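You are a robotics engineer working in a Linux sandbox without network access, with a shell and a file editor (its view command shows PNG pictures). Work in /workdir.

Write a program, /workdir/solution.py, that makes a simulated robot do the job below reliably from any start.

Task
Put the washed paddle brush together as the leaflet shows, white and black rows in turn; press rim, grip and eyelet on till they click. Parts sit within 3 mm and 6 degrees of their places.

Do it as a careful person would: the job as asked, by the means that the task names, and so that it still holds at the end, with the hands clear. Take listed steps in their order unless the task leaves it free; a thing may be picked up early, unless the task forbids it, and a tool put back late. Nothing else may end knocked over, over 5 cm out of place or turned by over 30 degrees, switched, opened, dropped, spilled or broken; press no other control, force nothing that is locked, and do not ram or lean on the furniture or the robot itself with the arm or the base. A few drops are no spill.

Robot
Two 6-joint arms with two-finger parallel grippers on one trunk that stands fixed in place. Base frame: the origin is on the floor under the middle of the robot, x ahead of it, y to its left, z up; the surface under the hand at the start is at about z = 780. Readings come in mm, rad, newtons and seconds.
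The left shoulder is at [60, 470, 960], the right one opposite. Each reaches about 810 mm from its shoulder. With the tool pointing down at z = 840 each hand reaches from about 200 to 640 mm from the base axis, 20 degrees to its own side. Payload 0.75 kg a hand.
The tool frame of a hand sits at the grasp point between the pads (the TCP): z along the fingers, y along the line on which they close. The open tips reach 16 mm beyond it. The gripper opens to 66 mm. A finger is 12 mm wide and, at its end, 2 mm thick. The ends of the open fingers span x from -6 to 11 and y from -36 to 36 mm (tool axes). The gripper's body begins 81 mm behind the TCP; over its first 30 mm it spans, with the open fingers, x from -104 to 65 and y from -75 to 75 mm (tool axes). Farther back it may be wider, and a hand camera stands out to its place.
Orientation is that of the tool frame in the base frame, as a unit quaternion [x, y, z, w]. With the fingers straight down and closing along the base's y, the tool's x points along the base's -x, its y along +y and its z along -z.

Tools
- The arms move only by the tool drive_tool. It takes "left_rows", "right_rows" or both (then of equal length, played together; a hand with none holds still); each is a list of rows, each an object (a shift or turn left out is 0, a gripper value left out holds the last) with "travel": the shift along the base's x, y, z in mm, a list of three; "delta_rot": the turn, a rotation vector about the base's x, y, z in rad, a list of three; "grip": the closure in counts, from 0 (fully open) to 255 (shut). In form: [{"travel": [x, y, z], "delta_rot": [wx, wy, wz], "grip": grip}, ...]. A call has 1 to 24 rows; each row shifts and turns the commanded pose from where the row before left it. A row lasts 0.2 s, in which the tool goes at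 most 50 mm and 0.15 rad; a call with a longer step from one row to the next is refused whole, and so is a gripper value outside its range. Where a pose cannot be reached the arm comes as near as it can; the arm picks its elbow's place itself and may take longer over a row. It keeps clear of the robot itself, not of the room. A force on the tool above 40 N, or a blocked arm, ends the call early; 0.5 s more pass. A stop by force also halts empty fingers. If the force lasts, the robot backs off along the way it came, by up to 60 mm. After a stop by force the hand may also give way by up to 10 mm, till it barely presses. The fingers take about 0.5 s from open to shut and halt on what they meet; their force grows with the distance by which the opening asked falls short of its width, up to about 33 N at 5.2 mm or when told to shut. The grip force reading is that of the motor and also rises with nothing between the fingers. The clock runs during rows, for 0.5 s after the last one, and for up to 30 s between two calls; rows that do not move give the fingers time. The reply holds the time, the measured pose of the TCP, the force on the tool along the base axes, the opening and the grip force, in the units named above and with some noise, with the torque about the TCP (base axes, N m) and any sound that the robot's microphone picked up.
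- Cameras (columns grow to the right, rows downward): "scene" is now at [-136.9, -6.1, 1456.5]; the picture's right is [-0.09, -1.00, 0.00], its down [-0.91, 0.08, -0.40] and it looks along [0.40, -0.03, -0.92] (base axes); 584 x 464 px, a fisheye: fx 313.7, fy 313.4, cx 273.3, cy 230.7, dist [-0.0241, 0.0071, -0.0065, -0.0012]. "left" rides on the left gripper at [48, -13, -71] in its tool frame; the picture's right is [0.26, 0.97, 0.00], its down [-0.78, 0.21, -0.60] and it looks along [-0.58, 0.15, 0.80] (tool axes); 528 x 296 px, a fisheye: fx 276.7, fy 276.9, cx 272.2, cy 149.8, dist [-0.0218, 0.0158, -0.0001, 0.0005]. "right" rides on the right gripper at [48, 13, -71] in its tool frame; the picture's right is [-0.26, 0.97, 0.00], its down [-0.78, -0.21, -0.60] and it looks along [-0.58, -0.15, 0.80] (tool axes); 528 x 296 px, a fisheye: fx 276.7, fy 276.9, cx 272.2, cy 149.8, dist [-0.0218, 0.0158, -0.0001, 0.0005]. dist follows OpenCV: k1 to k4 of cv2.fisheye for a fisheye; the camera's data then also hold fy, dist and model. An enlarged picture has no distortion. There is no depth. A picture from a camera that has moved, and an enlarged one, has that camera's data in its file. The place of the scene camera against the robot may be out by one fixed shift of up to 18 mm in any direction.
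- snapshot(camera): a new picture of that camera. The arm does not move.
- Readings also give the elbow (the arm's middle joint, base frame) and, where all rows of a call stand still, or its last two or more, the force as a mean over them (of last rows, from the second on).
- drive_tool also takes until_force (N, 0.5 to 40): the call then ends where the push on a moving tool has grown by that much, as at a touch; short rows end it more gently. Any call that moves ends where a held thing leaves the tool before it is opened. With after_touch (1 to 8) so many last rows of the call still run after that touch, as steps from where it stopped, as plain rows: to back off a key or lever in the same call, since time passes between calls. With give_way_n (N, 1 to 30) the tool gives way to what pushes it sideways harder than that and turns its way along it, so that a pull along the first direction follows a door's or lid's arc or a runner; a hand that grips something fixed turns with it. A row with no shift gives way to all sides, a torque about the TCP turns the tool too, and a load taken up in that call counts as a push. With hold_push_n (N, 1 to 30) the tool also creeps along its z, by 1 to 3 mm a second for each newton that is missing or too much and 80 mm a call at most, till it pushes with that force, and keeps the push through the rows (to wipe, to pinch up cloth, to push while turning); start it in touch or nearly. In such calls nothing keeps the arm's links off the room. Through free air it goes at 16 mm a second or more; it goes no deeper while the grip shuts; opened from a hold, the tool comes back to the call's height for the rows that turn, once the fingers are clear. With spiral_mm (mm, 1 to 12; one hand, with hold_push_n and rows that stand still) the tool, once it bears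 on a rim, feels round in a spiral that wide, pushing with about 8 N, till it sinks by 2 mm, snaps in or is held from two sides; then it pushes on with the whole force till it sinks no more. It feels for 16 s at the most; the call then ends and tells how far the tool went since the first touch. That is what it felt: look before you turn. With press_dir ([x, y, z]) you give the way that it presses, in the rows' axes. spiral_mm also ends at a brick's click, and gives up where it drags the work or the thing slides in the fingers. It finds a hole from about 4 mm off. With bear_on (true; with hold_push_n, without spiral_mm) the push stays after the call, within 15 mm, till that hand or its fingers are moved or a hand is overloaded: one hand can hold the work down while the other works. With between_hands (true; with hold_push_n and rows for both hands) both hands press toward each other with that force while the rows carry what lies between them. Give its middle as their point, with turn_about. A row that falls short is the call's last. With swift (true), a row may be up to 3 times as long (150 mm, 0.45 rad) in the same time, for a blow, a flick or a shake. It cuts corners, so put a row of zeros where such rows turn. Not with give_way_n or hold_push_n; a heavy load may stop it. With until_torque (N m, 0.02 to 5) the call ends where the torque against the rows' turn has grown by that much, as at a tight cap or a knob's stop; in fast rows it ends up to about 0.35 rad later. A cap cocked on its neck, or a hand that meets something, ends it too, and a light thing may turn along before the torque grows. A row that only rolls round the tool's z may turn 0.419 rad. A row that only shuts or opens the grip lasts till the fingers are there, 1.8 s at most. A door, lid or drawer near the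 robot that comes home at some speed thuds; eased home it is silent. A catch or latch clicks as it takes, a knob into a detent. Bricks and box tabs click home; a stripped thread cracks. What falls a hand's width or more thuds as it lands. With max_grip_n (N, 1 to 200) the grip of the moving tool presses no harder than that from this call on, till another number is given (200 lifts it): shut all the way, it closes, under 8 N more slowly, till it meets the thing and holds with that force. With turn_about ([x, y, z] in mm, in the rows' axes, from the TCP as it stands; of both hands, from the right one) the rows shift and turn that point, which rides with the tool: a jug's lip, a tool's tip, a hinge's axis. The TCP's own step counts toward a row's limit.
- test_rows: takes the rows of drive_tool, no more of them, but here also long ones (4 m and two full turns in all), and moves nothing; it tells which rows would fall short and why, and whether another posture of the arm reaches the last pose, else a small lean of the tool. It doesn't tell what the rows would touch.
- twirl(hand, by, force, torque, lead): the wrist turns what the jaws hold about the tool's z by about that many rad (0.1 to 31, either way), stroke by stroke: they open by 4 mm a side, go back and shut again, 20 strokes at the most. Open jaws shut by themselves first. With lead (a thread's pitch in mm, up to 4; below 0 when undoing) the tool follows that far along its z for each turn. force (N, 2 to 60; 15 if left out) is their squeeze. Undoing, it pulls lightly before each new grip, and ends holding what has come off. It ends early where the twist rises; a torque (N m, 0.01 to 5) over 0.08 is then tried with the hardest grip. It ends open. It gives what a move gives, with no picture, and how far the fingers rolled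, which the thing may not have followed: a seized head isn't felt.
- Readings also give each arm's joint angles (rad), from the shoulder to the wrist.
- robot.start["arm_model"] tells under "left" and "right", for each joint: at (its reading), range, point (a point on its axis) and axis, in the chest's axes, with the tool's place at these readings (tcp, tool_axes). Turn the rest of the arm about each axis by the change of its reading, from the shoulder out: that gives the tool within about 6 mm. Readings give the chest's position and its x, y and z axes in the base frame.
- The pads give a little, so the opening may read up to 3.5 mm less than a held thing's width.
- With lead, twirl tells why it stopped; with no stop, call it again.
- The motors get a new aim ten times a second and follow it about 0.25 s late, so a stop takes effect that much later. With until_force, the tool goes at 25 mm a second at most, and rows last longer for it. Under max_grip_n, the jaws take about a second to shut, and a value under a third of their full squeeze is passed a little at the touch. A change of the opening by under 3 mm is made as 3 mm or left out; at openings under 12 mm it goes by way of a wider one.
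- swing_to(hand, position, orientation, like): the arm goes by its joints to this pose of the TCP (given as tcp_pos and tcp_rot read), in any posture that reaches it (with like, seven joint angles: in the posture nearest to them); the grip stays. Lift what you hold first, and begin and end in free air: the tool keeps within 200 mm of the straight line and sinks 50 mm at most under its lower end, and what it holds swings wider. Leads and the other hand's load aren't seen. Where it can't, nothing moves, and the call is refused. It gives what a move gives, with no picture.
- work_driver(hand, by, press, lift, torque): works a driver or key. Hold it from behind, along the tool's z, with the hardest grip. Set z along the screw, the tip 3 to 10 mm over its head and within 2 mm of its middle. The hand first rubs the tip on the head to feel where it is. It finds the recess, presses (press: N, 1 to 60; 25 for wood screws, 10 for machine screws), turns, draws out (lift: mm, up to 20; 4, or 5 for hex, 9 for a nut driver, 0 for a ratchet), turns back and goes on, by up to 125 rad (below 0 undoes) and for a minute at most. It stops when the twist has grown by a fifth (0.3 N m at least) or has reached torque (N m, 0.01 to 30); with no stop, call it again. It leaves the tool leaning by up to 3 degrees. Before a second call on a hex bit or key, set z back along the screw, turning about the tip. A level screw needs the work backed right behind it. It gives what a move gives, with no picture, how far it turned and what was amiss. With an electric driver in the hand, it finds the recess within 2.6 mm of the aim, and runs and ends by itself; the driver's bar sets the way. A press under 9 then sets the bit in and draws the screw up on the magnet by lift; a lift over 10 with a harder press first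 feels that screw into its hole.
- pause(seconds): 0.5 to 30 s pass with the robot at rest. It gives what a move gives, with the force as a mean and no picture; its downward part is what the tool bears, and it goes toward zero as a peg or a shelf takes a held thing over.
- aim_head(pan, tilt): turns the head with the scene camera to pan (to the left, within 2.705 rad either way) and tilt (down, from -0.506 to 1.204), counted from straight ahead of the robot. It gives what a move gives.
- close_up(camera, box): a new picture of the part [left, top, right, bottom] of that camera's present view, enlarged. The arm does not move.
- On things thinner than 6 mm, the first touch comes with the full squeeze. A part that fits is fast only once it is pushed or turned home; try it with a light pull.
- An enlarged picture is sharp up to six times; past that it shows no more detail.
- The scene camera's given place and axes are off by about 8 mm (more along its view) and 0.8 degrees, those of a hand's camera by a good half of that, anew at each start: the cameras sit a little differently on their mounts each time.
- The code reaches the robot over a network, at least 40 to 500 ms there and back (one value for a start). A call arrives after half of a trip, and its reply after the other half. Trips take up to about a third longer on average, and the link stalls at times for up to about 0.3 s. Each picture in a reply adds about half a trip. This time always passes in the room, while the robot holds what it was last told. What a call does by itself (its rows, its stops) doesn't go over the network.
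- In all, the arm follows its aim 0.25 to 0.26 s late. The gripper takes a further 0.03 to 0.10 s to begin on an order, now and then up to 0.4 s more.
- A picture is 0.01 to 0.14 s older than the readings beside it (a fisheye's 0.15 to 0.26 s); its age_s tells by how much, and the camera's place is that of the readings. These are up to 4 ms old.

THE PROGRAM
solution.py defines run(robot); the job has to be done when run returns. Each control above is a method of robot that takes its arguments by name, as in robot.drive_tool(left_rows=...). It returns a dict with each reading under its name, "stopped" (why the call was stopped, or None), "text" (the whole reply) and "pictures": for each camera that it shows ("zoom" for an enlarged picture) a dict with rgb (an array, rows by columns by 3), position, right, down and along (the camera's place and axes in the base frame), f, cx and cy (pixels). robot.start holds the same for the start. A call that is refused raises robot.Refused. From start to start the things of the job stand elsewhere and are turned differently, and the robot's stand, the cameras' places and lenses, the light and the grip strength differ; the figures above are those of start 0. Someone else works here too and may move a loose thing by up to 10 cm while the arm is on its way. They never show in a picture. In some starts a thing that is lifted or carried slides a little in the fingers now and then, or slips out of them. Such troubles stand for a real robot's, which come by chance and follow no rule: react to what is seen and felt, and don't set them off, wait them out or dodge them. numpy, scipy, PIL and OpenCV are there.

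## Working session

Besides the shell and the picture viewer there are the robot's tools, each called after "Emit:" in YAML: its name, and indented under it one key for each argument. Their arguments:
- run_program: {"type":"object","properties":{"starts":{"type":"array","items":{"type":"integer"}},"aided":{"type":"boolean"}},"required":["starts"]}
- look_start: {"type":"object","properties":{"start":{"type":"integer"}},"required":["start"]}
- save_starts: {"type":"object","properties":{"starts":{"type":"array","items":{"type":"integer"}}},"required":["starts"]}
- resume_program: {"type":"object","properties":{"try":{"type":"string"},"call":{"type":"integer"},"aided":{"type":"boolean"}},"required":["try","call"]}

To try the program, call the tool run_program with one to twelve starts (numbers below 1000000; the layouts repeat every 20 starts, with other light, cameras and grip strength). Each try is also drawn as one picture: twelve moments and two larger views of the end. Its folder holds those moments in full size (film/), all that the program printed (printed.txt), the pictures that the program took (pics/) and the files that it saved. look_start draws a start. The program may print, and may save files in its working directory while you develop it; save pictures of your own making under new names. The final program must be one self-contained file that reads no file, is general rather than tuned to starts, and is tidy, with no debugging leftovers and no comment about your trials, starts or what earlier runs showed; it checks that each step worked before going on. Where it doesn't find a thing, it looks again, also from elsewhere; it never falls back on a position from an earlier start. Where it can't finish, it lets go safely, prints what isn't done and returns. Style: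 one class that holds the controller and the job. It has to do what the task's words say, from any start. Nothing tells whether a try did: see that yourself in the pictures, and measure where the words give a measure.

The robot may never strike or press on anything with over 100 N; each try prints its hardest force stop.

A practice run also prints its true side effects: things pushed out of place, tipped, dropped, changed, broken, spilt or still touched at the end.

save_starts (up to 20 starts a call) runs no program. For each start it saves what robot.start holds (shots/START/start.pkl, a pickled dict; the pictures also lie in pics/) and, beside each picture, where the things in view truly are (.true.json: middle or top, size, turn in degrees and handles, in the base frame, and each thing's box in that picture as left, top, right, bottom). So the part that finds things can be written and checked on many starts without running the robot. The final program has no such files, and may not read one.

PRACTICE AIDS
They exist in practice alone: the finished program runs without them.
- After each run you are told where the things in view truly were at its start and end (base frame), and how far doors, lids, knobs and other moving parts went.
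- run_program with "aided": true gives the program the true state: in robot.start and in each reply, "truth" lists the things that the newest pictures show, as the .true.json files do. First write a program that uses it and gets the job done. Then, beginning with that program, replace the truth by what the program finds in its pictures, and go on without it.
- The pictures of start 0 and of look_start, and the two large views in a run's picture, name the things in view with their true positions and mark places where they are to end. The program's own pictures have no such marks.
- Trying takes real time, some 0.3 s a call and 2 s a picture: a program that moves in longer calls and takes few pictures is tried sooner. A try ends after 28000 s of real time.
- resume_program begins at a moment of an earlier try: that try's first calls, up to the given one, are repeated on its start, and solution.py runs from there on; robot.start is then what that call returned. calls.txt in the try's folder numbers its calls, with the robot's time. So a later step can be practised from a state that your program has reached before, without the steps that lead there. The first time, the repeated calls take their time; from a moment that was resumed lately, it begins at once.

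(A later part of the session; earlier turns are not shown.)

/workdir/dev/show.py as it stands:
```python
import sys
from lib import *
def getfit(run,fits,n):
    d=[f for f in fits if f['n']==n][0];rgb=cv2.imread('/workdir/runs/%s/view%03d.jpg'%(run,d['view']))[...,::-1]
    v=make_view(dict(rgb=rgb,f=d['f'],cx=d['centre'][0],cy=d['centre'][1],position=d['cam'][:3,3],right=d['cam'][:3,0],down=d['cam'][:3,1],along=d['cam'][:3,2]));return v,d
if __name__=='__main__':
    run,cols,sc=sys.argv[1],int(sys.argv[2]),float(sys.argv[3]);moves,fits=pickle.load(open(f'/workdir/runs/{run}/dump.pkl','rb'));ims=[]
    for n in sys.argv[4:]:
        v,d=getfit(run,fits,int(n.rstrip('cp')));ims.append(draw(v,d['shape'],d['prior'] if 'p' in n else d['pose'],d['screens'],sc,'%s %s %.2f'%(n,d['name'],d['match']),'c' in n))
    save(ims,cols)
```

Emit:
run_program:
  starts: [2,4,5,6]
  aided: true

```text
start 2: the program ran to its end; ended at 772 s after 852 calls; force stops 0; side effects: pb cushion is still touched; picture: runs/019_start2/film.png
truly, at the start (base frame, mm): paddle brush body middle [461.0, -112.0, 785.0], turned -98.0 degrees; pin row middle [323.0, 222.0, 803.0], turned -76.0 degrees; bristle row middle [349.0, 117.0, 802.0], turned -76.0 degrees; pin row middle [330.0, 196.0, 803.0], turned -76.0 degrees; bristle row middle [355.0, 91.0, 802.0], turned -76.0 degrees; pin row middle [336.0, 170.0, 803.0], turned -76.0 degrees; bristle row middle [362.0, 65.0, 802.0], turned -76.0 degrees; pin row middle [343.0, 144.0, 803.0], turned -76.0 degrees; slotted cushion middle [404.0, -150.0, 790.0], turned -4.0 degrees; brush rim middle [418.0, -335.0, 793.0], turned -90.0 degrees; handle grip middle [298.0, -155.0, 786.0], turned -179.0 degrees; hanging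 eyelet middle [535.0, -154.0, 788.0], turned 139.0 degrees; drying rack middle [343.0, 144.0, 788.0], turned -76.0 degrees; brush parts board middle [430.0, -335.0, 787.0], turned -90.0 degrees; brush leaflet middle [696.0, -145.0, 913.0], turned -92.0 degrees
truly, at the end (base frame, mm): paddle brush body middle [460.0, -131.0, 785.0], turned -97.0 degrees; pin row middle [323.0, 222.0, 803.0], turned -76.0 degrees; bristle row middle [349.0, 117.0, 802.0], turned -76.0 degrees; pin row middle [330.0, 196.0, 803.0], turned -76.0 degrees; bristle row middle [355.0, 91.0, 802.0], turned -76.0 degrees; pin row middle [336.0, 170.0, 803.0], turned -76.0 degrees; bristle row middle [362.0, 65.0, 802.0], turned -76.0 degrees; pin row middle [343.0, 144.0, 803.0], turned -76.0 degrees; slotted cushion middle [455.0, -190.0, 795.0], turned 83.0 degrees; brush rim middle [418.0, -335.0, 793.0], turned -90.0 degrees; handle grip middle [298.0, -155.0, 786.0], turned -179.0 degrees; brush parts board middle [430.0, -335.0, 787.0], turned -90.0 degrees; brush leaflet middle [696.0, -145.0, 913.0], turned -92.0 degrees; drying rack middle [343.0, 144.0, 788.0], turned -76.0 degrees; sideboard right door middle [252.0, -166.0, 459.0], turned to 0.0 degrees (shut 0.0, open 88.0); sideboard top drawer middle [442.0, 302.0, 640.0], slid to 0.0 (shut 0.0, open 400.0)
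truly, parts that move: sideboard top drawer slides from 0 (shut) to 400 (open) mm: 0 at the start, 0 to 0 on the way, 0 at the end; sideboard right door turns from 0 (shut) to 88 (open) degrees: 0 at the start, 0 to 0 on the way, 0 at the end
132 s: the cushion does not go in
212 s: the cushion does not go in
301 s: the cushion does not go in
389 s: the cushion does not go in
478 s: the cushion does not go in
584 s: the cushion does not go in
674 s: the cushion does not go in
772 s: the cushion does not go in
~^^^^^^^^^^^^^^^
  File "solution.py", line 1394, in insert
    raise Trouble(f"the {part.name} does not go in")
<run_path>.Trouble: the cushion does not go in

start 4: the program ran to its end; ended at 646 s after 720 calls; force stops 0; side effects: pb cushion is still touched; picture: runs/019_start4/film.png
truly, at the start (base frame, mm): paddle brush body middle [524.0, -64.0, 785.0], turned -78.0 degrees; pin row middle [394.0, 253.0, 803.0], turned -83.0 degrees; bristle row middle [407.0, 146.0, 802.0], turned -83.0 degrees; pin row middle [397.0, 226.0, 803.0], turned -83.0 degrees; bristle row middle [410.0, 119.0, 802.0], turned -83.0 degrees; pin row middle [400.0, 199.0, 803.0], turned -83.0 degrees; bristle row middle [413.0, 92.0, 802.0], turned -83.0 degrees; pin row middle [404.0, 172.0, 803.0], turned -83.0 degrees; slotted cushion middle [564.0, -363.0, 792.0], turned 44.0 degrees; brush rim middle [468.0, -285.0, 793.0], turned -90.0 degrees; handle grip middle [391.0, -147.0, 786.0], turned 128.0 degrees; hanging eyelet middle [562.0, -219.0, 796.0], turned -6.0 degrees; brush parts board middle [480.0, -285.0, 787.0], turned -90.0 degrees; drying rack middle [404.0, 172.0, 788.0], turned -83.0 degrees
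truly, at the end (base frame, mm): paddle brush body middle [565.0, -59.0, 785.0], turned -97.0 degrees; pin row middle [394.0, 253.0, 803.0], turned -83.0 degrees; bristle row middle [407.0, 146.0, 802.0], turned -83.0 degrees; pin row middle [397.0, 226.0, 803.0], turned -83.0 degrees; bristle row middle [410.0, 119.0, 802.0], turned -83.0 degrees; pin row middle [400.0, 199.0, 803.0], turned -83.0 degrees; bristle row middle [413.0, 92.0, 802.0], turned -83.0 degrees; pin row middle [404.0, 172.0, 803.0], turned -83.0 degrees; slotted cushion middle [546.0, -124.0, 812.0], turned 83.0 degrees; brush rim middle [468.0, -285.0, 793.0], turned -90.0 degrees; handle grip middle [391.0, -147.0, 786.0], turned 128.0 degrees; hanging eyelet middle [562.0, -219.0, 796.0], turned -6.0 degrees; brush parts board middle [480.0, -285.0, 787.0], turned -90.0 degrees; brush leaflet middle [775.0, -105.0, 913.0], turned -78.0 degrees; drying rack middle [404.0, 172.0, 788.0], turned -83.0 degrees; hairbrush middle [674.0, 240.0, 796.0], turned 1.0 degrees
truly, parts that move: sideboard top drawer slides from 0 (shut) to 400 (open) mm: 0 at the start, 0 to 0 on the way, 0 at the end
148 s: the body is not where it was
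302 s: the cushion does not go in
546 s: the cushion does not go in
558 s: a pose is out of reach
616 s: a pose is out of reach
626 s: a pose is out of reach
636 s: a pose is out of reach
646 s: a pose is out of reach
          ~~~~~~~~~~^^^^^^^^^^^
  File "solution.py", line 918, in solve
    raise Trouble("a pose is out of reach")
<run_path>.Trouble: a pose is out of reach

start 5: the program ran to its end; ended at 634 s after 403 calls; force stops 0; side effects: none; picture: runs/019_start5/film.png
truly, at the start (base frame, mm): paddle brush body middle [467.0, -118.0, 785.0], turned -101.0 degrees; pin row middle [383.0, 224.0, 803.0], turned -85.0 degrees; bristle row middle [393.0, 117.0, 802.0], turned -85.0 degrees; pin row middle [385.0, 198.0, 803.0], turned -85.0 degrees; bristle row middle [396.0, 90.0, 802.0], turned -85.0 degrees; pin row middle [388.0, 171.0, 803.0], turned -85.0 degrees; bristle row middle [398.0, 63.0, 802.0], turned -85.0 degrees; pin row middle [391.0, 144.0, 803.0], turned -85.0 degrees; slotted cushion middle [421.0, -192.0, 792.0], turned 152.0 degrees; brush rim middle [413.0, -345.0, 793.0], turned -87.0 degrees; handle grip middle [384.0, -43.0, 786.0], turned 48.0 degrees; hanging eyelet middle [272.0, -405.0, 788.0], turned 124.0 degrees; drying rack middle [391.0, 144.0, 788.0], turned -85.0 degrees; brush parts board middle [425.0, -344.0, 787.0], turned -87.0 degrees
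truly, at the end (base frame, mm): paddle brush body middle [278.0, -3.0, 785.0], turned 90.0 degrees; pin row middle [278.0, 20.0, 799.0], turned 90.0 degrees; bristle row middle [278.0, 32.0, 798.0], turned 90.0 degrees; pin row middle [278.0, 46.0, 799.0], turned -90.0 degrees; bristle row middle [278.0, 58.0, 798.0], turned 90.0 degrees; pin row middle [278.0, 72.0, 799.0], turned 90.0 degrees; bristle row middle [398.0, 65.0, 802.0], turned -84.0 degrees; pin row middle [278.0, 98.0, 799.0], turned 90.0 degrees; slotted cushion middle [278.0, 58.0, 789.0], turned -90.0 degrees; brush rim middle [413.0, -345.0, 793.0], turned -87.0 degrees; handle grip middle [384.0, -43.0, 786.0], turned 48.0 degrees; hanging eyelet middle [272.0, -405.0, 788.0], turned 124.0 degrees; drying rack middle [390.0, 145.0, 788.0], turned -84.0 degrees; brush parts board middle [425.0, -344.0, 787.0], turned -87.0 degrees; hairbrush middle [624.0, 190.0, 796.0], turned 1.0 degrees; sideboard top drawer middle [442.0, 302.0, 640.0], slid to 0.0 (shut 0.0, open 400.0)
truly, parts that move: sideboard top drawer slides from 0 (shut) to 400 (open) mm: 0 at the start, 0 to 0 on the way, 0 at the end; sideboard right door turns from 0 (shut) to 88 (open) degrees: 0 at the start, 0 to 0 on the way, 0 at the end
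162 s: the cushion does not go in
622 s: the fingers did not close on the row 6
^^^^^^^^^^^^^^^^^^^^^
  File "solution.py", line 1520, in persist
    raise trouble or Trouble("it cannot be reached")
<run_path>.Trouble: it cannot be reached

start 6: the program ran to its end; ended at 215 s after 141 calls; force stops 0; side effects: pb cushion is still touched; picture: runs/019_start6/film.png
truly, at the start (base frame, mm): paddle brush body middle [510.0, 55.0, 785.0], turned -90.0 degrees; pin row middle [378.0, 377.0, 803.0], turned -84.0 degrees; bristle row middle [389.0, 269.0, 802.0], turned -84.0 degrees; pin row middle [381.0, 350.0, 803.0], turned -84.0 degrees; bristle row middle [391.0, 242.0, 802.0], turned -84.0 degrees; pin row middle [383.0, 323.0, 803.0], turned -84.0 degrees; bristle row middle [394.0, 215.0, 802.0], turned -84.0 degrees; pin row middle [386.0, 296.0, 803.0], turned -84.0 degrees; slotted cushion middle [425.0, 104.0, 785.0], turned 103.0 degrees; brush rim middle [468.0, -188.0, 793.0], turned -91.0 degrees; handle grip middle [581.0, -73.0, 786.0], turned 18.0 degrees; hanging eyelet middle [583.0, 91.0, 788.0], turned -122.0 degrees; drying rack middle [386.0, 296.0, 788.0], turned -84.0 degrees; brush parts board middle [480.0, -188.0, 787.0], turned -91.0 degrees; hairbrush middle [674.0, 340.0, 796.0], turned 1.0 degrees; hairbrush middle [663.0, 486.0, 796.0], turned 9.0 degrees
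truly, at the end (base frame, mm): paddle brush body middle [551.0, 33.0, 785.0], turned -93.0 degrees; pin row middle [378.0, 377.0, 803.0], turned -84.0 degrees; bristle row middle [389.0, 269.0, 802.0], turned -84.0 degrees; pin row middle [381.0, 350.0, 803.0], turned -84.0 degrees; bristle row middle [391.0, 242.0, 802.0], turned -84.0 degrees; pin row middle [383.0, 323.0, 803.0], turned -84.0 degrees; bristle row middle [394.0, 215.0, 802.0], turned -84.0 degrees; pin row middle [386.0, 296.0, 803.0], turned -84.0 degrees; slotted cushion middle [567.0, 6.0, 798.0], turned 102.0 degrees; brush rim middle [468.0, -188.0, 793.0], turned -91.0 degrees; handle grip middle [588.0, -82.0, 786.0], turned 31.0 degrees; brush leaflet middle [762.0, 4.0, 913.0], turned -97.0 degrees; brush parts board middle [480.0, -188.0, 787.0], turned -91.0 degrees; tail comb middle [345.0, -570.0, 759.0], turned -82.0 degrees; drying rack middle [386.0, 296.0, 788.0], turned -84.0 degrees; hairbrush middle [674.0, 340.0, 796.0], turned 1.0 degrees
truly, parts that move: sideboard top drawer slides from 0 (shut) to 400 (open) mm: 0 at the start, 0 to 0 on the way, 0 at the end
42 s: a move was stopped: stopped in row 10 (left hand): the held thing left the tool; the commanded pose is now the measured one
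112 s: the body is not where it was
121 s: a pose is out of reach
126 s: a pose is out of reach
138 s: the body is not where it was
193 s: the body is not where it was
205 s: the body is not where it was
215 s: the body is not where it was
^^^^^^^^^^
  File "solution.py", line 1079, in look
    raise Trouble(f"the {thing.name} is not where it was")
<run_path>.Trouble: the body is not where it was
```

```bash
cd /workdir && head -90 runs/019_start2/log.txt | cut -c1-130
```

```text
6 SURVEY ['body(461 -182 780 y-98 t0)', 'rack(351 134 780 y-76 t0)', 'cushion(412 -160 780 y-4 t0)', 'rim(426 -345 780 y-90 t0)', 
12    fit 1 searc cushion 0.88 0.88 [-7.9 14.1  3.6  2.  -3.9 -1. ]
12    fit 2 searc cushion 0.88 0.88 [-7.8 14.1  3.5  2.  -4.  -1. ]
12    fit 3 searc cushion 0.88 0.88 [-8.1 14.1  3.8  2.  -3.9 -1. ]
12    fit 4 adopt body 0.77 0.37 [-13.5 -11.1  -3.2  -4.7   1.4  -1.7]
12 PICK right cushion (405 -145 784 y-5 t4) grasp 4 lean 0 stretch 450 call 14
16    fit 5 look cushion 0.81 0.88 [ 1.4 -1.8  0.3  0.1 -0.4  0.2]
18    fit 6 look cushion 0.80 0.88 [ 0.3 -2.   0.3 -0.1 -0.  -0.2]
21    settle 1 [-0.2 -0.2 -0.1 -0.3 -0.1  0.1]
21    fit 7 look cushion 0.80 0.88 [-0.1 -0.1 -0.7 -0.  -0.   0.1]
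26    fit 8 <gene cushion 0.81 0.84 [ 0.7  0.2  3.3  0.   0.2 -0.2]
26    fit 9 <gene cushion 0.81 0.84 [ 0.7  0.2  3.3  0.1  0.2 -0.2]
26  held 48.2 [ 0.5 -0.1  2.6 -0.3  0.1 -0. ]
26 INSERT cushion (451 -167 777 y-100 t5) stretch 495 call 27
29    fit 10 searc body 0.72 0.52 [-7.5  1.9  3.9  4.6 -3.1 -0.3]
29    fit 11 searc body 0.89 0.51 [-0.2  3.2 -0.8  3.1  2.4  2. ]
29    fit 12 searc body 0.58 0.53 [-16.2   0.6   9.5   7.4  -7.7  -1.9]
35    fit 13 check cushion 0.85 0.84 [-0.  -0.  -0.1  0.  -0.1  0. ]
35    fit 14 look body 0.84 0.51 [-2.8 -7.6 -2.  -0.1 -1.6  0.3]
37    fit 15 check cushion 0.86 0.84 [-0.1  0.   0.   0.1  0.  -0. ]
37    fit 16 look body 0.77 0.55 [-1.4 -0.3  1.  -0.   1.1 -0.3]
39    fit 17 check cushion 0.84 0.84 [-0.   0.   0.1 -0.   0.  -0. ]
39    fit 18 look body 0.79 0.43 [-0.1  0.6  0.1 -0.1  0.1 -0.2]
43    settle 2 [-0.5 -1.  -2.7 -0.3  0.1  0.1]
43    fit 19 check cushion 0.86 0.84 [ 0.  -0.  -0.1 -0.  -0.  -0. ]
43    fit 20 look body 0.75 0.59 [ 1.1 -1.8  0.3  0.   0.3 -0.4]
59    settle 10 [-0.9 -0.9 -2.2  0.2 -0.2  0. ]
61  sunk insert [ 0.7 -0.8  2.9  0.3  0.3 -0.2] 9.8
64    fit 21 check cushion 0.85 0.84 [ 0.1  0.   0.3  0.1 -1.2  0. ]
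64    fit 22 look body 0.81 0.56 [ 2.7  0.8 -0.5 -0.  -0.6 -0.3]
71    settle 4 [-1.1 -0.6 -3.6 -0.9  0.4 -0.2]
71    fit 23 check cushion 0.83 0.84 [-0.4  0.1  0.4  0.1  0.1 -0.1]
71    fit 24 look body 0.80 0.49 [-1.5 -0.1  0.4 -0.1  0.3  0.5]
78    settle 4 [-1.  -0.6 -3.5 -1.2  0.8 -0.2]
80  sunk insert [ 0.  -0.8  3.8 -0.5 -1.3  0.3] 11.9
83    fit 25 check cushion 0.85 0.84 [ 0.4 -0.1 -0.3 -0.1  0.1  0.1]
83    fit 26 look body 0.81 0.51 [ 3.6  0.2 -0.1 -0.  -0.4 -0.3]
88    settle 3 [-1.8 -0.7 -4.5  0.6  0.6 -0.1]
88    fit 27 check cushion 0.84 0.84 [-0.  0. -0. -0.  0. -0.]
88    fit 28 look body 0.79 0.56 [-0.4 -0.3  0.3  0.   0.1  0.2]
98    settle 6 [-1.3 -0.5 -3.2  0.7  0.4 -0.2]
100  sunk insert [-0.7 -2.   2.7 -0.5  0.8  0.3] 6.9
103    fit 29 check cushion 0.83 0.84 [ 0. -0. -0.  0. -0.  0.]
103    fit 30 look body 0.81 0.48 [ 1.4  1.  -0.4 -0.  -0.2  0. ]
110    settle 4 [-0.2 -0.4 -3.3 -0.   0.2 -0.1]
110    fit 31 check cushion 0.84 0.84 [ 0.  0. -0.  0. -0.  0.]
110    fit 32 look body 0.78 0.45 [-2.5 -0.2  0.7 -0.   0.4  0. ]
114    settle 2 [-0.7 -0.7 -3.3 -0.2  0.3 -0.3]
116  sunk insert [ 0.3 -0.4  2.6 -0.2 -0.1  0.6] 9.3
119    fit 33 check cushion 0.85 0.84 [ 0.   0.   0.2  0.  -0.5 -0. ]
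119    fit 34 look body 0.83 0.56 [ 1.9 -0.  -0.1 -0.  -0.2  0. ]
122    settle 2 [-0.8 -0.1 -2.7 -0.5  0.4 -0.1]
122    fit 35 check cushion 0.84 0.84 [-0.2  0.1  0.3 -0.1  0.2 -0.1]
122    fit 36 look body 0.78 0.44 [-1.7  0.2  0.3 -0.   0.2  0. ]
129    settle 4 [-0.8 -0.4 -3.  -0.7  0.7  0. ]
131  sunk insert [ 0.7 -1.2  2.9 -0.4 -0.7 -0. ] 8.8
132 TROUBLE the cushion does not go in call 145
136 INSERT cushion (452 -185 780 y-97 t1) stretch 482 call 148
140    fit 37 searc body 0.87 0.52 [ 4.8 -5.7 -2.9 -1.   0.2  0. ]
140    fit 38 searc body 0.68 0.56 [ 3.5  4.6  7.8  5.  -3.8  4.1]
140    fit 39 searc body 0.83 0.53 [ 8.5 -5.5 -3.   0.1  1.2 -0.4]
145    fit 40 check cushion 0.85 0.84 [ 0.3 -0.1 -0.2  0.1 -0.5  0.2]
145    fit 41 look body 0.85 0.46 [-2.2  4.  -1.2 -0.2 -0.8  0.1]
147    fit 42 check cushion 0.85 0.84 [-0.1 -0.   0.1  0.   0.  -0. ]
147    fit 43 look body 0.55 0.54 [-1.6  1.4  0.3 -0.   0.2  0. ]
149    fit 44 check cushion 0.82 0.84 [ 0.1 -0.   0.  -0.  -0.3  0. ]
149    fit 45 look body 0.63 0.51 [ 0.  -1.3  0.4 -0.   0.2 -0.3]
153    settle 2 [-1.7 -0.9 -4.4 -0.1  0.3 -0.2]
153    fit 46 check cushion 0.84 0.84 [ 0.1  0.   0.1 -0.  -0.5 -0. ]
153    fit 47 look body 0.69 0.49 [ 1.3 -0.6  0.3 -0.   0.3  0.2]
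154    settle 1 [-1.1 -0.8 -4.5  0.2  0.  -0.1]
156  sunk insert [ 2.  -1.3  6.1 -0.3  0.2  0.1] 14.2
159    fit 48 check cushion 0.83 0.84 [ 0.1 -0.   0.4 -0.  -1.2  0.1]
159    fit 49 look body 0.73 0.43 [ 1.3 -0.8  0.3 -0.   0.3  0.1]
163    settle 2 [-1.4 -0.3 -3.6 -0.2  0.6  0.2]
163    fit 50 check cushion 0.83 0.84 [ 0.   0.  -0.1 -0.  -0.  -0. ]
163    fit 51 look body 0.76 0.47 [ 0.4  1.2  0.1 -0.   0.1  0.5]
178    settle 9 [-1.2 -0.8 -3.9  0.   0.9  0.2]
179  sunk insert [ 1.3 -1.7  5.7 -1.  -0.1 -0.3] 11.5
182    fit 52 check cushion 0.81 0.84 [-0.  -0.   0.1 -0.  -0.1  0. ]
182    fit 53 look body 0.73 0.42 [ 1.   0.8  0.  -0.   0.  -0. ]
186    settle 2 [-1.7 -1.1 -4.1  0.4  1.   0.2]
186    fit 54 check cushion 0.83 0.84 [ 0.1  0.   0.2 -0.1 -1.  -0. ]
186    fit 55 look body 0.77 0.47 [ 1.3  0.9  0.1 -0.   0.   0.1]
189    settle 2 [-1.1 -0.8 -4.4 -0.1  1.3 -0.3]
191  sunk insert [ 1.6 -1.3  5.6 -1.4 -0.3  0.4] 12.5
194    fit 56 check cushion 0.81 0.84 [-0.3  0.   0.2  0.1 -0.1  0. ]
194    fit 57 look body 0.74 0.38 [ 1.2  0.2 -0.1 -0.  -0.1 -0.2]
199    settle 3 [-0.8 -0.6 -3.2 -0.3  0.2 -0.3]
199    fit 58 check cushion 0.83 0.84 [ 0.3 -0.  -0.2 -0.1  0.1  0. ]
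```

```bash
cd /workdir && rm -f v/a.png; python3 dev/show.py 019_start2 3 1 18 20 22 24 26 28
```

```text
(no output)
```

View /workdir/v/a.png

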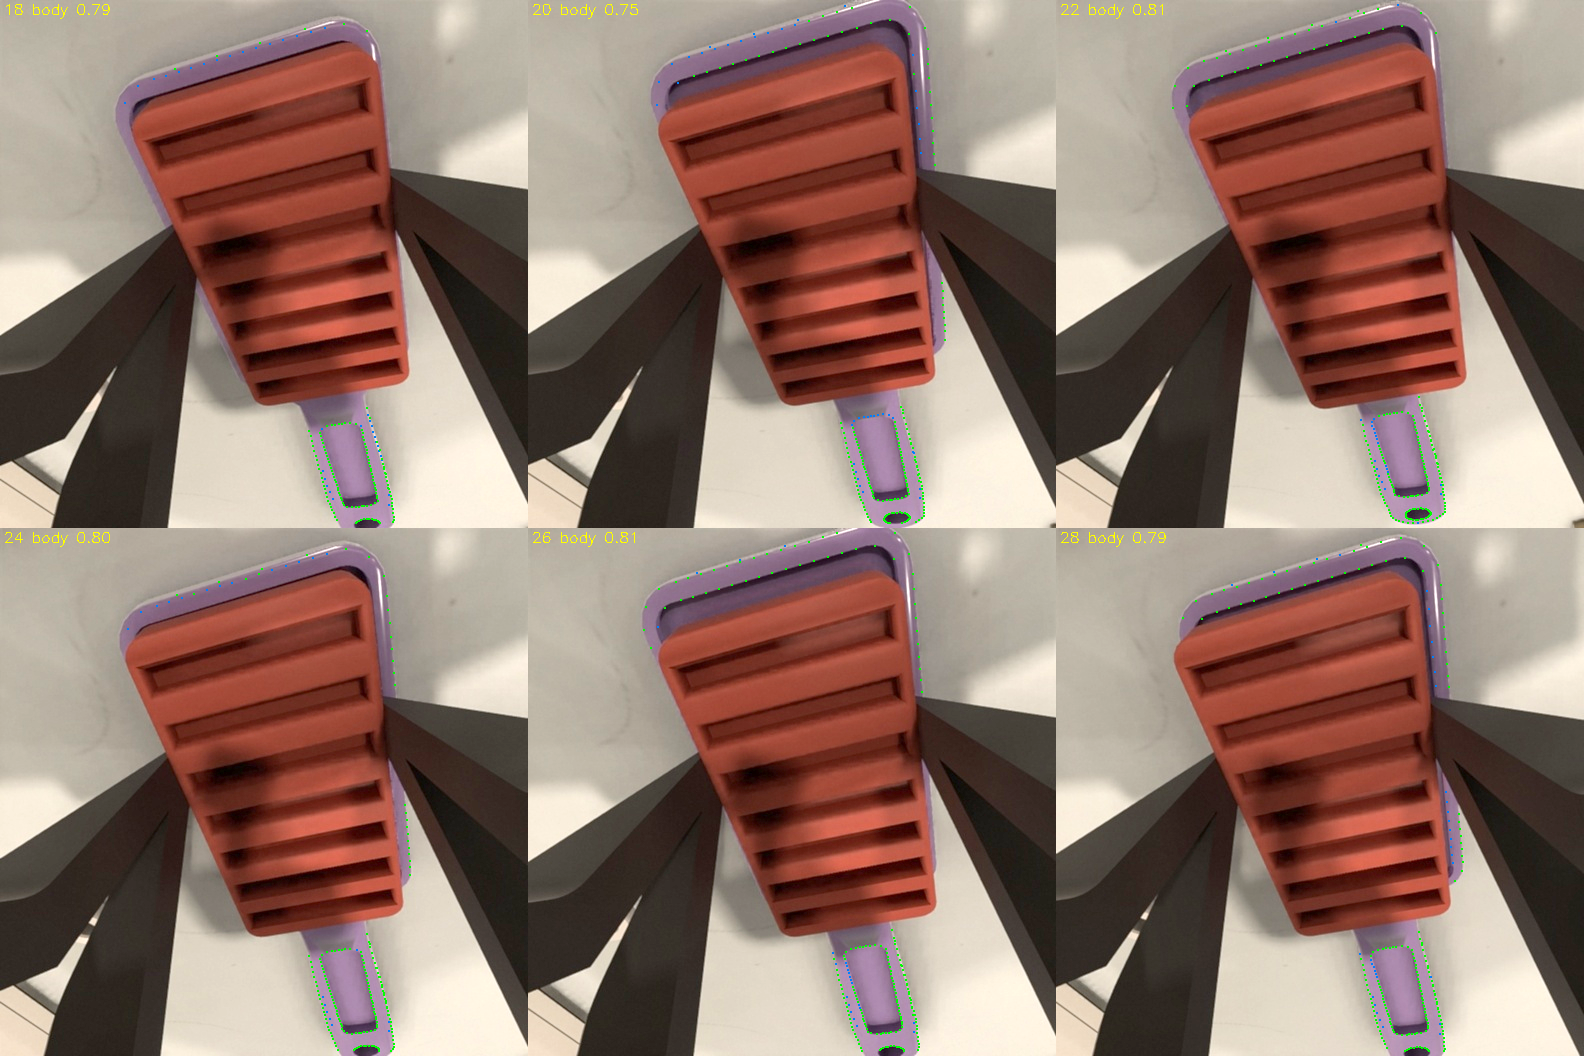

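```bash
cd /workdir && sed -n 1,64p dev/exp4.py | cut -c1-220; head -40 runs/019_start2/calls.txt | cut -c1-150 | tail -15
```

```text
def ins(s,arm,thing,ref,loc,depth,flat,screens=(),near=None,h0=0):
    def goal(h):return up(ref.pose@loc,depth+h)@inv(thing.inhand)
    def look(sp,flat=None,both=True):
        thing.pose=s.pose(arm)@thing.inhand;v=s.sight(arm,ref,sp,[thing,*screens],flat,near if flat is None else None)
        if both:s.held(arm,thing,TIGHT,v)
    def off():return offset(ref.pose@loc,s.pose(arm)@thing.inhand)
    s.say('INSERT',thing.name);V=goal(35)
    if thing.name in('cushion','rim'):V=max([V@frame(y=y) for y in(70,-70)],key=lambda T:-s.cost(arm,T))
    s.goto(arm,s.lifted(arm,V,0));look(WIDE,flat,False);pt=thing.inhand[:3,3]
    s.travel(arm,goal(20),stride=12);look(NEAR,None,False)
    s.arrive(arm,goal(5));look(NEAR)
    for k in range(3):
        aimed=lambda:up(ref.pose@loc,depth-.5)@inv(thing.inhand)
        s.settle(arm,aimed(),pt,FINE*[2,2,1,1,1,1.5],3.5);look(NEAR if k else TIGHT)
        s.settle(arm,aimed(),pt,FINE*[1.3,1.3,1,1,1,1],3.5);before=ref.pose;h=off()
        s.sink(arm,(ref.pose@loc)[2,3]-1.5,pt);o=off();F=s.reply[arm.name+'_ft_force']
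        look(NEAR);s.say('CYCLE hover',h[:3],'sunk',o[:3],'F',F,'seen',fmt(off()),'ref moved',offset(before,ref.pose)[:3])
        if thing.name=='cushion':
            if o[2]<2.2:return
        else:
            c=s.clicks
            for f in(8,14,20,26,32):
                before=ref.pose;s.press(arm,f,pt);o=off();F=s.reply[arm.name+'_ft_force'];s.relax(arm)
                look(NEAR);s.say('PRESS',f,o[:3],'F',F,'seen',fmt(off()),'ref moved',offset(before,ref.pose)[:3],s.clicks)
                if s.clicks>c:return
                if f==8 and o[2]>depth*.8:break
            else:return
        s.travel(arm,up(s.pose(arm),depth+6-o[2]),stride=4);s.arrive(arm,goal(4))

def orb(s,arm,things,body,x,tag,n):
    s.mute=True
    for k in range(n):
        for lean in((25,0,10)[k%3],0,25,-25):
            T=body.pose@frame(x)@grasp(360/n*k+(0,10)[k%2],(15,0)[k%2],(24,45,30)[k%3],lean)
            if s.cost(arm,T)<99 and abs(inverse(arm,T)[5])<2.9:break
        else:continue
        s.travel(arm,T);s.say('ORBIT',tag,k,lean,s.nfit+1)
        try:
            v=s.sight(arm,body,[3,3,3,.02,.02,.02],things)
            for t in things:t.pose=body.pose@t.loc
        except Trouble as e:s.say(e)
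    s.mute=False
def run(robot):
    b=Exp(robot);L,R=b.arms
    try:
        T=b.begin();body,cu,rim,grip,eye=[T[n] for n in('body','cushion','rim','grip','eyelet')]
        b.goto(R,body.pose@frame(-50)@b.best(R,body.pose@frame(-50),0,60,0,(90,-90)),0);b.sight(R,body,WIDE,flat=780)
        orb(b,R,[],body,0,'empty',8);orb(b,R,[],body,-125,'handle',8)
        b.pick(R,cu,lambda:b.best(R,cu.pose,15,4.5,0),66,788);G=cu.G
        loc=cu.loc=min([frame(z=4,yaw=f) for f in(0,180)],key=lambda l:-(l@G)[0,0])
        ins(b,R,cu,body,loc,3,780);b.release(R,66);cu.shape=cushion_shape();cu.pose=body.pose@frame(z=4);b.sight(R,cu,NEAR);b.sight(R,body,NEAR,[cu]);b.say('seat',fmt(offset(body.pose,cu.pose)),'CALLS',b.ncall)
        orb(b,R,[cu],body,0,'cushion',8)
        b.pick(R,rim,lambda:b.best(R,rim.pose,10,3,0),66,788);G=rim.G
        loc=rim.loc=min([frame(z=7,yaw=f) for f in(0,180)],key=lambda l:-(l@G)[0,0])
        ins(b,R,rim,body,loc,7,780,[cu]);b.release(R,66);rim.pose=body.pose@frame(z=7);b.sight(R,rim,NEAR);b.sight(R,body,NEAR,[cu,rim]);b.say('seat',fmt(offset(body.pose,rim.pose)),'CALLS',b.ncall)
        b.pick(R,grip,lambda:b.best(R,grip.pose,0,5.5,10),36,780);G=grip.G
        loc=grip.loc=min([frame(GROOVE_X,0,7,f) for f in(0,180)],key=lambda l:-(l@G)[0,0])
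        ins(b,R,grip,body,loc,4,780,[rim,cu],near=90);b.release(R,34);grip.pose=body.pose@loc;b.sight(R,grip,NEAR);b.sight(R,body,NEAR,[grip,rim,cu]);b.say('seat',fmt(offset(body.pose,grip.pose)),'CALLS',b.ncall)
        b.pick(R,eye,lambda:b.best(R,eye.pose,0,11,10,range(0,360,30)),40,None);G=eye.G
        loc=eye.loc=min([frame(HOLE_X,0,1,f) for f in range(0,360,20)],key=lambda l:b.cost(R,body.pose@l@G)+abs((l@G)[0,0]+1)*.5)
        ins(b,R,eye,body,loc,10,780,[rim,cu,grip],near=90);b.release(R,34);eye.pose=body.pose@loc;b.sight(R,eye,NEAR);b.sight(R,body,NEAR,[eye,rim,cu,grip]);b.say('seat',fmt(offset(body.pose,eye.pose)),'CALLS',b.ncall)
        b.set_gap(R,66);orb(b,R,[cu,rim,grip,eye],body,0,'full',8);orb(b,R,[cu,rim,grip,eye],body,-125,'fullhandle',8)
    except Exception: b.say(_tb.format_exc());print(_tb.format_exc()[-300:])
    b.dump()
26 26.2 s drive_tool
27 26.3 s close_up
28 28.7 s drive_tool
29 28.8 s close_up
30 34.6 s drive_tool
31 34.7 s close_up
32 36.8 s drive_tool
33 36.8 s close_up
34 38.2 s drive_tool
35 39.0 s swing_to
36 39.1 s close_up
37 40.2 s swing_to
38 41.0 s swing_to
39 41.8 s swing_to
40 42.6 s swing_to
```

```bash
cd /workdir && grep -v "check\|<gene" runs/019_start5/log.txt | cut -c1-110 | sed -n '/SPOT/,$p' | head -64; echo ...; grep -v "check\|<gene" runs/019_start5/log.txt | cut -c1-110 | grep -B14 -A3 "did not close"
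```

```text
195 SPOT (300 40 780 y90 t0) 1s
203    fit 51 searc body 0.87 0.76 [ 6.1  1.2  0.4 -0.6  0.6 -0.3]
203    fit 52 searc body 0.87 0.76 [ 6.1  1.2  0.3 -0.6  0.6 -0.3]
203    fit 53 searc body 0.65 0.76 [19.7  1.3 -0.3 -0.5  0.3 -0.4]
203    fit 54 adopt grip 0.56 0.65 [ 6.1 -1.   1.5  9.9  1.3 -1.1]
203 PICK right body (471 -206 781 y-100 t0) grasp 13 lean 0 stretch 542 call 162
210    fit 55 look body 0.78 0.35 [-5.  -2.  -0.4  0.9 -0.2  0.2]
213    fit 56 look body 0.75 0.35 [-0.7 -0.4 -0.   0.  -0.1 -0. ]
216    settle 0 [-0.2 -0.5  0.7 -0.  -0.2  0.1]
216    fit 57 look body 0.78 0.35 [-0.4  0.1 -0.2  0.1  0.   0.2]
221  held 23.2 [ 0.2  0.4  1.   0.7 -0.2  0.1]
221 PUT body (300 40 780 y90 t0)
236  sunk put 4.1 8.9
241  put [-1.7  0.8  1.5  0.2  0.5  0.1]
249    fit 62 searc rack 0.86 0.86 [-15.7   4.4  -0.4  -2.    1.9  -2.6]
249    fit 63 searc rack 0.86 0.86 [-15.7   4.4  -0.4  -2.    1.9  -2.6]
249    fit 64 searc rack 0.73 0.92 [11.2  3.1 -1.2 -2.1  1.9 -2.6]
249    fit 65 adopt body 0.10 0.13 [15.4  9.6  5.7 -3.5  0.7 -0.9]
249 PICK left row 1 (395 219 792 y2 t0) grasp 4 lean 0 stretch 423 call 186
260    fit 66 look rack 0.73 0.25 [-5.8 -1.3  0.7  0.4 -0.4  0. ]
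263    fit 67 look rack 0.80 0.20 [-0.7 -0.5  0.   0.1 -0.1 -0. ]
266    settle 0 [-0.4  0.4 -0.2  0.   0.3  0.1]
266    fit 68 look rack 0.73 0.22 [-0.2 -0.3  0.  -0.  -0.3  0.1]
272  held 32.9 [ 0.1  1.2  0.6  0.3 -0.6 -0.3]
272 INSERT row 1 (309 30 783 y90 t3) stretch 530 call 198
278    fit 71 searc body 0.74 0.69 [14.5 14.1 -2.6  1.8  0.3 -4.6]
278    fit 72 searc body 0.51 0.70 [22.1  7.5 -9.8 -1.8  1.3 -5.3]
278    fit 73 searc body 0.90 0.68 [11.3 16.  -0.6  2.9 -1.8 -2.9]
285    fit 75 look body 0.84 0.46 [ 3.9  4.2 -0.9 -0.1  0.1 -0.3]
288    fit 77 look body 0.81 0.45 [-0.1  0.6 -0.   0.1 -0.2  0.1]
291    fit 79 look body 0.78 0.45 [-0.  -0.3 -0.2  0.1  0.2 -0.1]
296    settle 2 [-0.6  0.9 -3.3 -0.2  0.7  0.2]
296    settle 0 [-0.6  0.9 -3.3 -0.2  0.7  0.2]
298  sunk insert [ 1.4 -0.9  0.2 -1.   0.4 -0.2] 6.6
303    fit 80 look body 0.82 0.49 [ 1.3  0.7  0.  -0.  -0.1  0.2]
303    fit 81 seat_ row 1 0.94 0.52 [-0.5 -0.9  0.4  0.1  0.4  0.3]
303  seat row 1 [ 0.2 -0.5  0.6 -0.8  0.8 -0.1] 0.94
311    fit 82 searc rack 0.91 0.55 [-2.9  7.  -6.3  1.  -0.2  0.4]
311    fit 83 searc rack 0.62 0.60 [-29.9   6.7  -6.2   0.6  -0.2   0.4]
311    fit 84 searc rack 0.67 0.53 [23.9  6.7 -6.5 -1.1  0.1  0.4]
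311    fit 85 adopt body 0.86 0.24 [14.3  0.9 -6.7 -2.9  0.1  0.8]
311 PICK left row 3 (395 202 789 y4 t0) grasp 14 lean 10 stretch 457 call 219
323    fit 86 look rack 0.81 0.50 [ 4.7 -1.   1.3  0.1  1.3  0.2]
326    fit 87 look rack 0.84 0.41 [ 0.8 -0.2 -0.  -0.   0.2 -0.1]
331    settle 1 [ 0.6  0.2 -0.3 -0.1  0.1  0.2]
331    fit 88 look rack 0.80 0.48 [ 0.1 -0.1 -0.2 -0.1  0.1 -0. ]
337  held 32.9 [-0.1 -0.4  0.5 -0.4  0.8  0.1]
337 INSERT row 3 (286 45 784 y88 t2) stretch 534 call 233
340    fit 91 searc body 0.83 0.64 [ 6.8 -1.2 -4.2 -2.3 -0.4  0.8]
340    fit 92 searc body 0.59 0.66 [19.  -0.6 -5.  -1.6  3.2  0.8]
340    fit 93 searc body 0.83 0.64 [ 6.5 -1.3 -4.8 -2.4 -0.3  0.8]
346    fit 95 look body 0.83 0.54 [-0.8 -0.4  1.9  0.7 -0.2  0.1]
349    fit 97 look body 0.81 0.53 [ 0.1  0.1 -0.4  0.2 -0.2 -0.1]
353    fit 99 look body 0.75 0.45 [ 0.2 -0.3  0.4  0.1  0.2  0. ]
360    settle 3 [-0.8  1.2 -3.2 -0.2  0.8  0.2]
360    settle 0 [-0.8  1.2 -3.2 -0.2  0.8  0.2]
362  sunk insert [-0.4  0.9 -0.3  1.2 -0.4 -0.1] 4.7
368    fit 100 look body 0.80 0.63 [ 0.9  0.5 -1.   0.1 -0.1  0.1]
368    fit 101 seat_ row 3 0.83 0.45 [-0.   0.6 -0.4 -1.2 -0.1  0.3]
368  seat row 3 [ 0.   0.6  0.3 -0.1 -0.7  0.1] 0.83
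371    fit 102 searc rack 0.88 0.66 [-3.3  0.6  0.9 -0.  -0.2  0.5]
371    fit 103 searc rack 0.71 0.67 [-30.4   0.4   0.9  -0.   -0.4   0.5]
371    fit 104 searc rack 0.71 0.67 [-30.4   0.4   0.9   0.   -0.4   0.5]
371    fit 105 adopt body 0.73 0.03 [ 3.3  0.4  1.2  0.6  0.4 -0.8]
...
590    settle 1 [-1.   1.1 -3.   0.2  0.2 -0.1]
592  sunk insert [ 0.8 -1.6  0.8 -0.5 -0.1  0.1] 5.0
597    fit 182 look body 0.78 0.57 [ 2.9 -0.2 -0.3  0.   0.1  0.3]
597    fit 183 seat_ row 4 0.79 0.40 [-1.5 -2.1  0.2  0.8  0.9  0.1]
597  seat row 4 [-0.5 -0.8  1.2  0.2  0.8 -0.1] 0.79
600    fit 184 searc rack 0.57 0.83 [-21.9 -19.3  -8.5  -1.    2.   -0.5]
600    fit 185 searc rack 0.60 0.79 [  4.8 -19.5  -9.4  -1.2   2.2  -0.5]
600    fit 186 searc rack 0.66 0.83 [-29.4 -19.   -7.4  -0.3   2.5  -0.5]
600    fit 187 adopt body 0.43 0.02 [25.2 18.6 -7.2 -0.2  0.4  3.1]
600 PICK left row 6 (393 88 790 y2 t1) grasp 4 lean 0 stretch 511 call 387
612    fit 188 look rack 0.58 0.63 [ 4.3  7.8 -1.9 -0.7 -2.1  0.1]
615    fit 189 look rack 0.64 0.63 [-0.8  1.   0.3 -0.  -0.1 -0. ]
618    settle 0 [ 0.5  0.6 -0.1  0.  -0.   0.2]
618    fit 190 look rack 0.63 0.65 [ 0.  -0.1 -0.4 -0.  -0.1  0.1]
622 TROUBLE the fingers did not close on the row 6 call 397
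633    fit 191 searc row 6 0.60 0.45 [ 26.9  -7.8   0.9 -67.7  68.9 -67.7]
633    fit 192 searc row 6 0.65 0.66 [ 23.8  36.8  11.  -72.   73.7 -65.9]
633    fit 193 searc row 6 0.74 0.81 [-34.6  28.6  10.7 -72.1  73.1 -65.9]
```

```bash
cd /workdir && cut -c1-110 runs/019_start6/log.txt | head -64; echo; grep -v "check\|<gene\|settle" runs/019_start4/log.txt | cut -c1-110 | head -42
```

```text
7 SURVEY ['body(518 -16 780 y-90 t0)', 'rack(394 286 780 y-84 t0)', 'cushion(433 94 780 y103 t0)', 'rim(476 -1
16    fit 1 searc cushion 0.93 0.88 [-2.2  7.9  3.1 -0.4  3.1  1.1]
16    fit 2 searc cushion 0.93 0.88 [-2.2  7.9  3.1 -0.4  3.1  1.1]
16    fit 3 searc cushion 0.93 0.88 [-2.1  7.9  3.2 -0.4  3.   1.1]
16    fit 4 adopt body 0.74 0.73 [ 2.7 -4.6  9.3  1.4 -2.2  1.3]
16 PICK left cushion (426 90 783 y104 t3) grasp 29 lean -20 stretch 429 call 14
21    fit 5 look cushion 0.89 0.88 [ 4.7 -6.   4.1 -1.  -0.6  1.1]
23    fit 6 look cushion 0.91 0.88 [ 1.1 -0.  -0.4 -0.1 -0.1  0. ]
31    settle 2 [ 0.3 -0.3  0.4  0.5 -0.3  0.1]
31    fit 7 look cushion 0.89 0.88 [ 1.  -0.3 -0.2 -0.1 -0.1  0.1]
37    fit 8 <gene cushion 0.89 0.85 [ 0.7  0.4  0.3  0.  -0.1  0.1]
37    fit 9 <gene cushion 0.89 0.85 [ 0.7  0.4  0.3  0.  -0.1  0.1]
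37  held 48.2 [ 1.3 -0.2  0.3 -0.5 -0.6  0.3]
37 INSERT cushion (513 -18 789 y-89 t3) stretch 584 call 29
42    ! travel stopped in row 10 (left hand): the held thing left the tool; the commanded pose is now the meas
42 TROUBLE a move was stopped: stopped in row 10 (left hand): the held thing left the tool; the commanded pose
50    fit 10 searc cushion 0.88 0.91 [ 41.9  -3.7   5.8  -3.5   8.9 -22.6]
50    fit 11 searc cushion 0.89 0.91 [ 41.9  -3.7   5.9  -3.5   9.  -22.6]
50    fit 12 searc cushion 0.89 0.91 [ 41.8  -3.7   6.1  -3.5   9.  -22.6]
50    fit 13 adopt body 0.79 0.48 [-2.2 -5.2 -2.3  0.9 -0.4 -1.1]
50 PICK left cushion (460 87 786 y128 t10) grasp 11 lean -20 stretch 436 call 34
58    fit 14 look cushion 0.89 0.74 [-5.7 -5.   7.8 -0.  -0.5  0.5]
61    fit 15 look cushion 0.89 0.74 [ 1.7  0.2 -0.1  0.1 -0.1  0.3]
65    settle 0 [ 0.3  0.2  0.8  0.  -0.2  0.1]
65    fit 16 look cushion 0.88 0.88 [ 1.  -0.5  0.   0.1  0.2 -0.1]
71    fit 17 <gene cushion 0.84 0.85 [-0.2  0.9  1.   0.7  0.3  0.4]
71    fit 18 <gene cushion 0.85 0.85 [-0.1  0.9  1.   0.8  0.3  0.4]
71  held 48.2 [ 0.7 -0.1  1.8  0.6  0.6  0.4]
71 INSERT cushion (508 -16 787 y-90 t4) stretch 588 call 45
74    fit 19 searc body 0.64 0.44 [ -1.2  14.3 -13.8   1.3   3.7   2.5]
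74    fit 20 searc body 0.58 0.44 [-3.  -5.8 -5.8  0.4 -0.1 -5.9]
74    fit 21 searc body 0.56 0.45 [ -1.1  30.6 -16.6  13.    8.3  11.4]
79    fit 22 check cushion 0.85 0.85 [-0.1 -0.   0.2 -0.1  0.7 -0. ]
79    fit 23 look body 0.31 0.05 [ 8.2 -4.1  1.1  0.   0.4  0.4]
82    fit 24 check cushion 0.86 0.85 [ 0.1  0.  -0.   0.  -0.2 -0. ]
82    fit 25 look body 0.11 0.03 [-0.1  1.2 -0.  -0.  -0.  -0.2]
85    fit 26 check cushion 0.85 0.85 [ 0.1  0.1 -0.2  0.3 -1.3 -0.1]
85    fit 27 look body 0.10 0.07 [-0.  -2.6  0.1 -0.   0.   0.2]
112    settle 12 [ -3.8   6.5 -24.8   0.5   2.2  -0.1]
112    fit 28 check cushion 0.85 0.85 [ 0.3  0.2  1.5  0.6 -0.1 -0.3]
112    fit 29 look body 0.34 0.09 [-0.  -6.8  0.1 -0.  -0.   0.3]
112 TROUBLE the body is not where it was call 79
117 INSERT cushion (511 -14 778 y-84 t0) stretch 737 call 82
121    fit 30 searc body 0.59 0.45 [42.3 14.2  5.7  3.4  2.1  5.1]
121    fit 31 searc body 0.62 0.40 [34.  12.5  6.6  2.3 -1.9  1.2]
121    fit 32 searc body 0.59 0.45 [39.3 11.4  8.   2.8  3.   6.1]
121 TROUBLE a pose is out of reach call 84
124 INSERT cushion (513 -44 779 y-85 t1) stretch 760 call 85
126    fit 33 searc body 0.59 0.45 [-30.4   5.5  -3.6   6.5   0.6  -2.6]
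126    fit 34 searc body 0.58 0.45 [-32.  -11.    0.4  -1.9  -0.6  -8.8]
126    fit 35 searc body 0.51 0.46 [-37.9 -29.2   6.1  -1.   -3.3 -16.5]
126 TROUBLE a pose is out of reach call 87
130 INSERT cushion (492 -3 773 y-82 t2) stretch 564 call 88
132    fit 36 searc body 0.62 0.52 [-6.7  5.2  5.7  0.6 -3.9 -3.2]
132    fit 37 searc body 0.56 0.45 [43.   5.1  5.9  5.3  2.6  4.1]
132    fit 38 searc body 0.57 0.47 [37.5  2.3  9.7  2.4  1.2  2.8]
138    fit 39 check cushion 0.83 0.85 [ 0.4 -0.  -1.1 -0.1 -3.  -0.1]
138    fit 40 look body 0.24 0.09 [-0.  -8.3 -0.3 -0.  -0.1  0.8]
138 TROUBLE the body is not where it was call 92
140 INSERT cushion (487 15 777 y-87 t1) stretch 547 call 93
143    fit 41 searc body 0.35 0.71 [39.2 -4.   0.8 -3.   8.4 -0.1]
143    fit 42 searc body 0.30 0.78 [30.  -2.5  0.8 -8.1 19.   2.6]
143    fit 43 searc body 0.39 0.56 [ 6.2 -0.6 -1.  -5.5  3.3 -1.2]
150    fit 44 searc body 0.75 0.90 [ 20.5 -43.    3.9 -11.1   2.2  -1.9]

6 SURVEY ['body(545 -133 780 y-78 t0)', 'rack(412 162 780 y-83 t0)', 'cushion(572 -373 780 y44 t0)', 'rim(476 
11    fit 1 searc cushion 0.93 0.88 [ 6.1 13.7  4.2  6.4 -6.5  2.9]
11    fit 2 searc cushion 0.93 0.88 [ 6.  13.7  4.2  6.5 -6.5  2.9]
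11    fit 3 searc cushion 0.92 0.88 [ 5.9 13.7  4.4  6.5 -6.3  2.9]
11    fit 4 adopt rim 0.80 0.06 [-11.3  -6.3   2.1   1.    0.9  -0.5]
11 PICK right cushion (567 -359 784 y47 t9) grasp 3 lean -10 stretch 474 call 14
15    fit 5 look cushion 0.88 0.78 [-0.5  1.1  0.9  0.1 -0.3 -0. ]
17    fit 6 look cushion 0.88 0.82 [-0.4  0.6  0.1 -0.   0.1  0.1]
19    fit 7 look cushion 0.84 0.88 [ 0.   0.2  0.2 -0.  -0.1  0. ]
24  held 48.2 [ 0.3  0.   1.5 -0.5  0.3  0.3]
24 INSERT cushion (539 -120 780 y-78 t0) stretch 576 call 25
28    fit 10 searc body 0.77 0.50 [ -9.4   1.6 -12.9   0.2   0.5   4.1]
28    fit 11 searc body 0.72 0.51 [  2.  -11.    6.9  -1.2  -4.6   0.6]
28    fit 12 searc body 0.60 0.52 [-15.7  12.8 -24.9   3.3   4.1   7.8]
33    fit 14 look body 0.68 0.40 [ 0.9 -7.5  1.8  0.  -0.2 -2.8]
35    fit 16 look body 0.60 0.46 [-2.3  1.4  0.6  0.   0.6  0.2]
37    fit 18 look body 0.68 0.45 [ 1.2  2.5  0.2 -0.   0.3 -0.3]
57    fit 20 look body 0.63 0.52 [ 0.5  1.   0.3 -0.   0.1 -1.3]
80  sunk insert [ 1.6 -5.6 11.2  0.6 -1.5 -0.2] 18.5
82    fit 22 look body 0.70 0.48 [-0.3  1.3 -0.1  0.  -0.  -0.6]
103    fit 24 look body 0.67 0.45 [-0.4  2.5 -0.1  0.  -0.3  0.1]
125  sunk insert [ 1.3 -3.8 11.5  0.4 -0.3 -0.1] 18.8
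128    fit 26 look body 0.68 0.51 [-1.3  3.6  0.1  0.   0.  -1.1]
148    fit 28 look body 0.18 0.52 [-2.   1.7  0.1 -0.  -0.  -0.4]
148 TROUBLE the body is not where it was call 167
153 INSERT cushion (543 -111 781 y-80 t1) stretch 576 call 170
154    fit 29 searc body 0.77 0.59 [-4.3 10.1  0.3  1.3 -0.9 -3.5]
154    fit 30 searc body 0.80 0.60 [ 0.1  6.7  6.7  1.1 -2.5 -4. ]
154    fit 31 searc body 0.73 0.60 [-9.5 17.3 -6.1  6.   0.5 -1.6]
158    fit 33 look body 0.70 0.34 [-3.6 -1.4 -1.1  0.1 -0.9 -1.4]
159    fit 35 look body 0.74 0.44 [-0.7  0.8  0.8  0.   0.8  0.5]
161    fit 37 look body 0.72 0.48 [ 0.1  3.2  0.1 -0.  -0.  -0.1]
165    fit 39 look body 0.76 0.55 [-0.6  1.   0.2  0.   0.2  0.3]
177  sunk insert [ 1.  -1.7  5.8 -0.8 -0.8  0.3] 11.0
180    fit 41 look body 0.77 0.49 [-1.7  1.   0.   0.1 -0.2 -0.6]
186    fit 43 look body 0.80 0.48 [-1.8  0.7  0.3  0.   0.3  0.3]
208  sunk insert [-0.8 -1.7  7.  -0.3 -0.7  0.2] 13.8
211    fit 45 look body 0.52 0.50 [ 1.8 -7.4 -0.4  0.  -0.8  0.9]
218    fit 47 look body 0.62 0.50 [ 1.9 -2.2 -0.  -0.  -0.1 -0.2]
227  sunk insert [ 1.  -2.6  5.6 -0.6 -0.7 -0.1] 11.6
230    fit 49 look body 0.63 0.51 [ 2.1 -1.4 -0.3  0.1 -0.2  2.4]
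239    fit 51 look body 0.64 0.49 [ 2.1 -0.1 -0.3  0.  -0.1  0.9]
```

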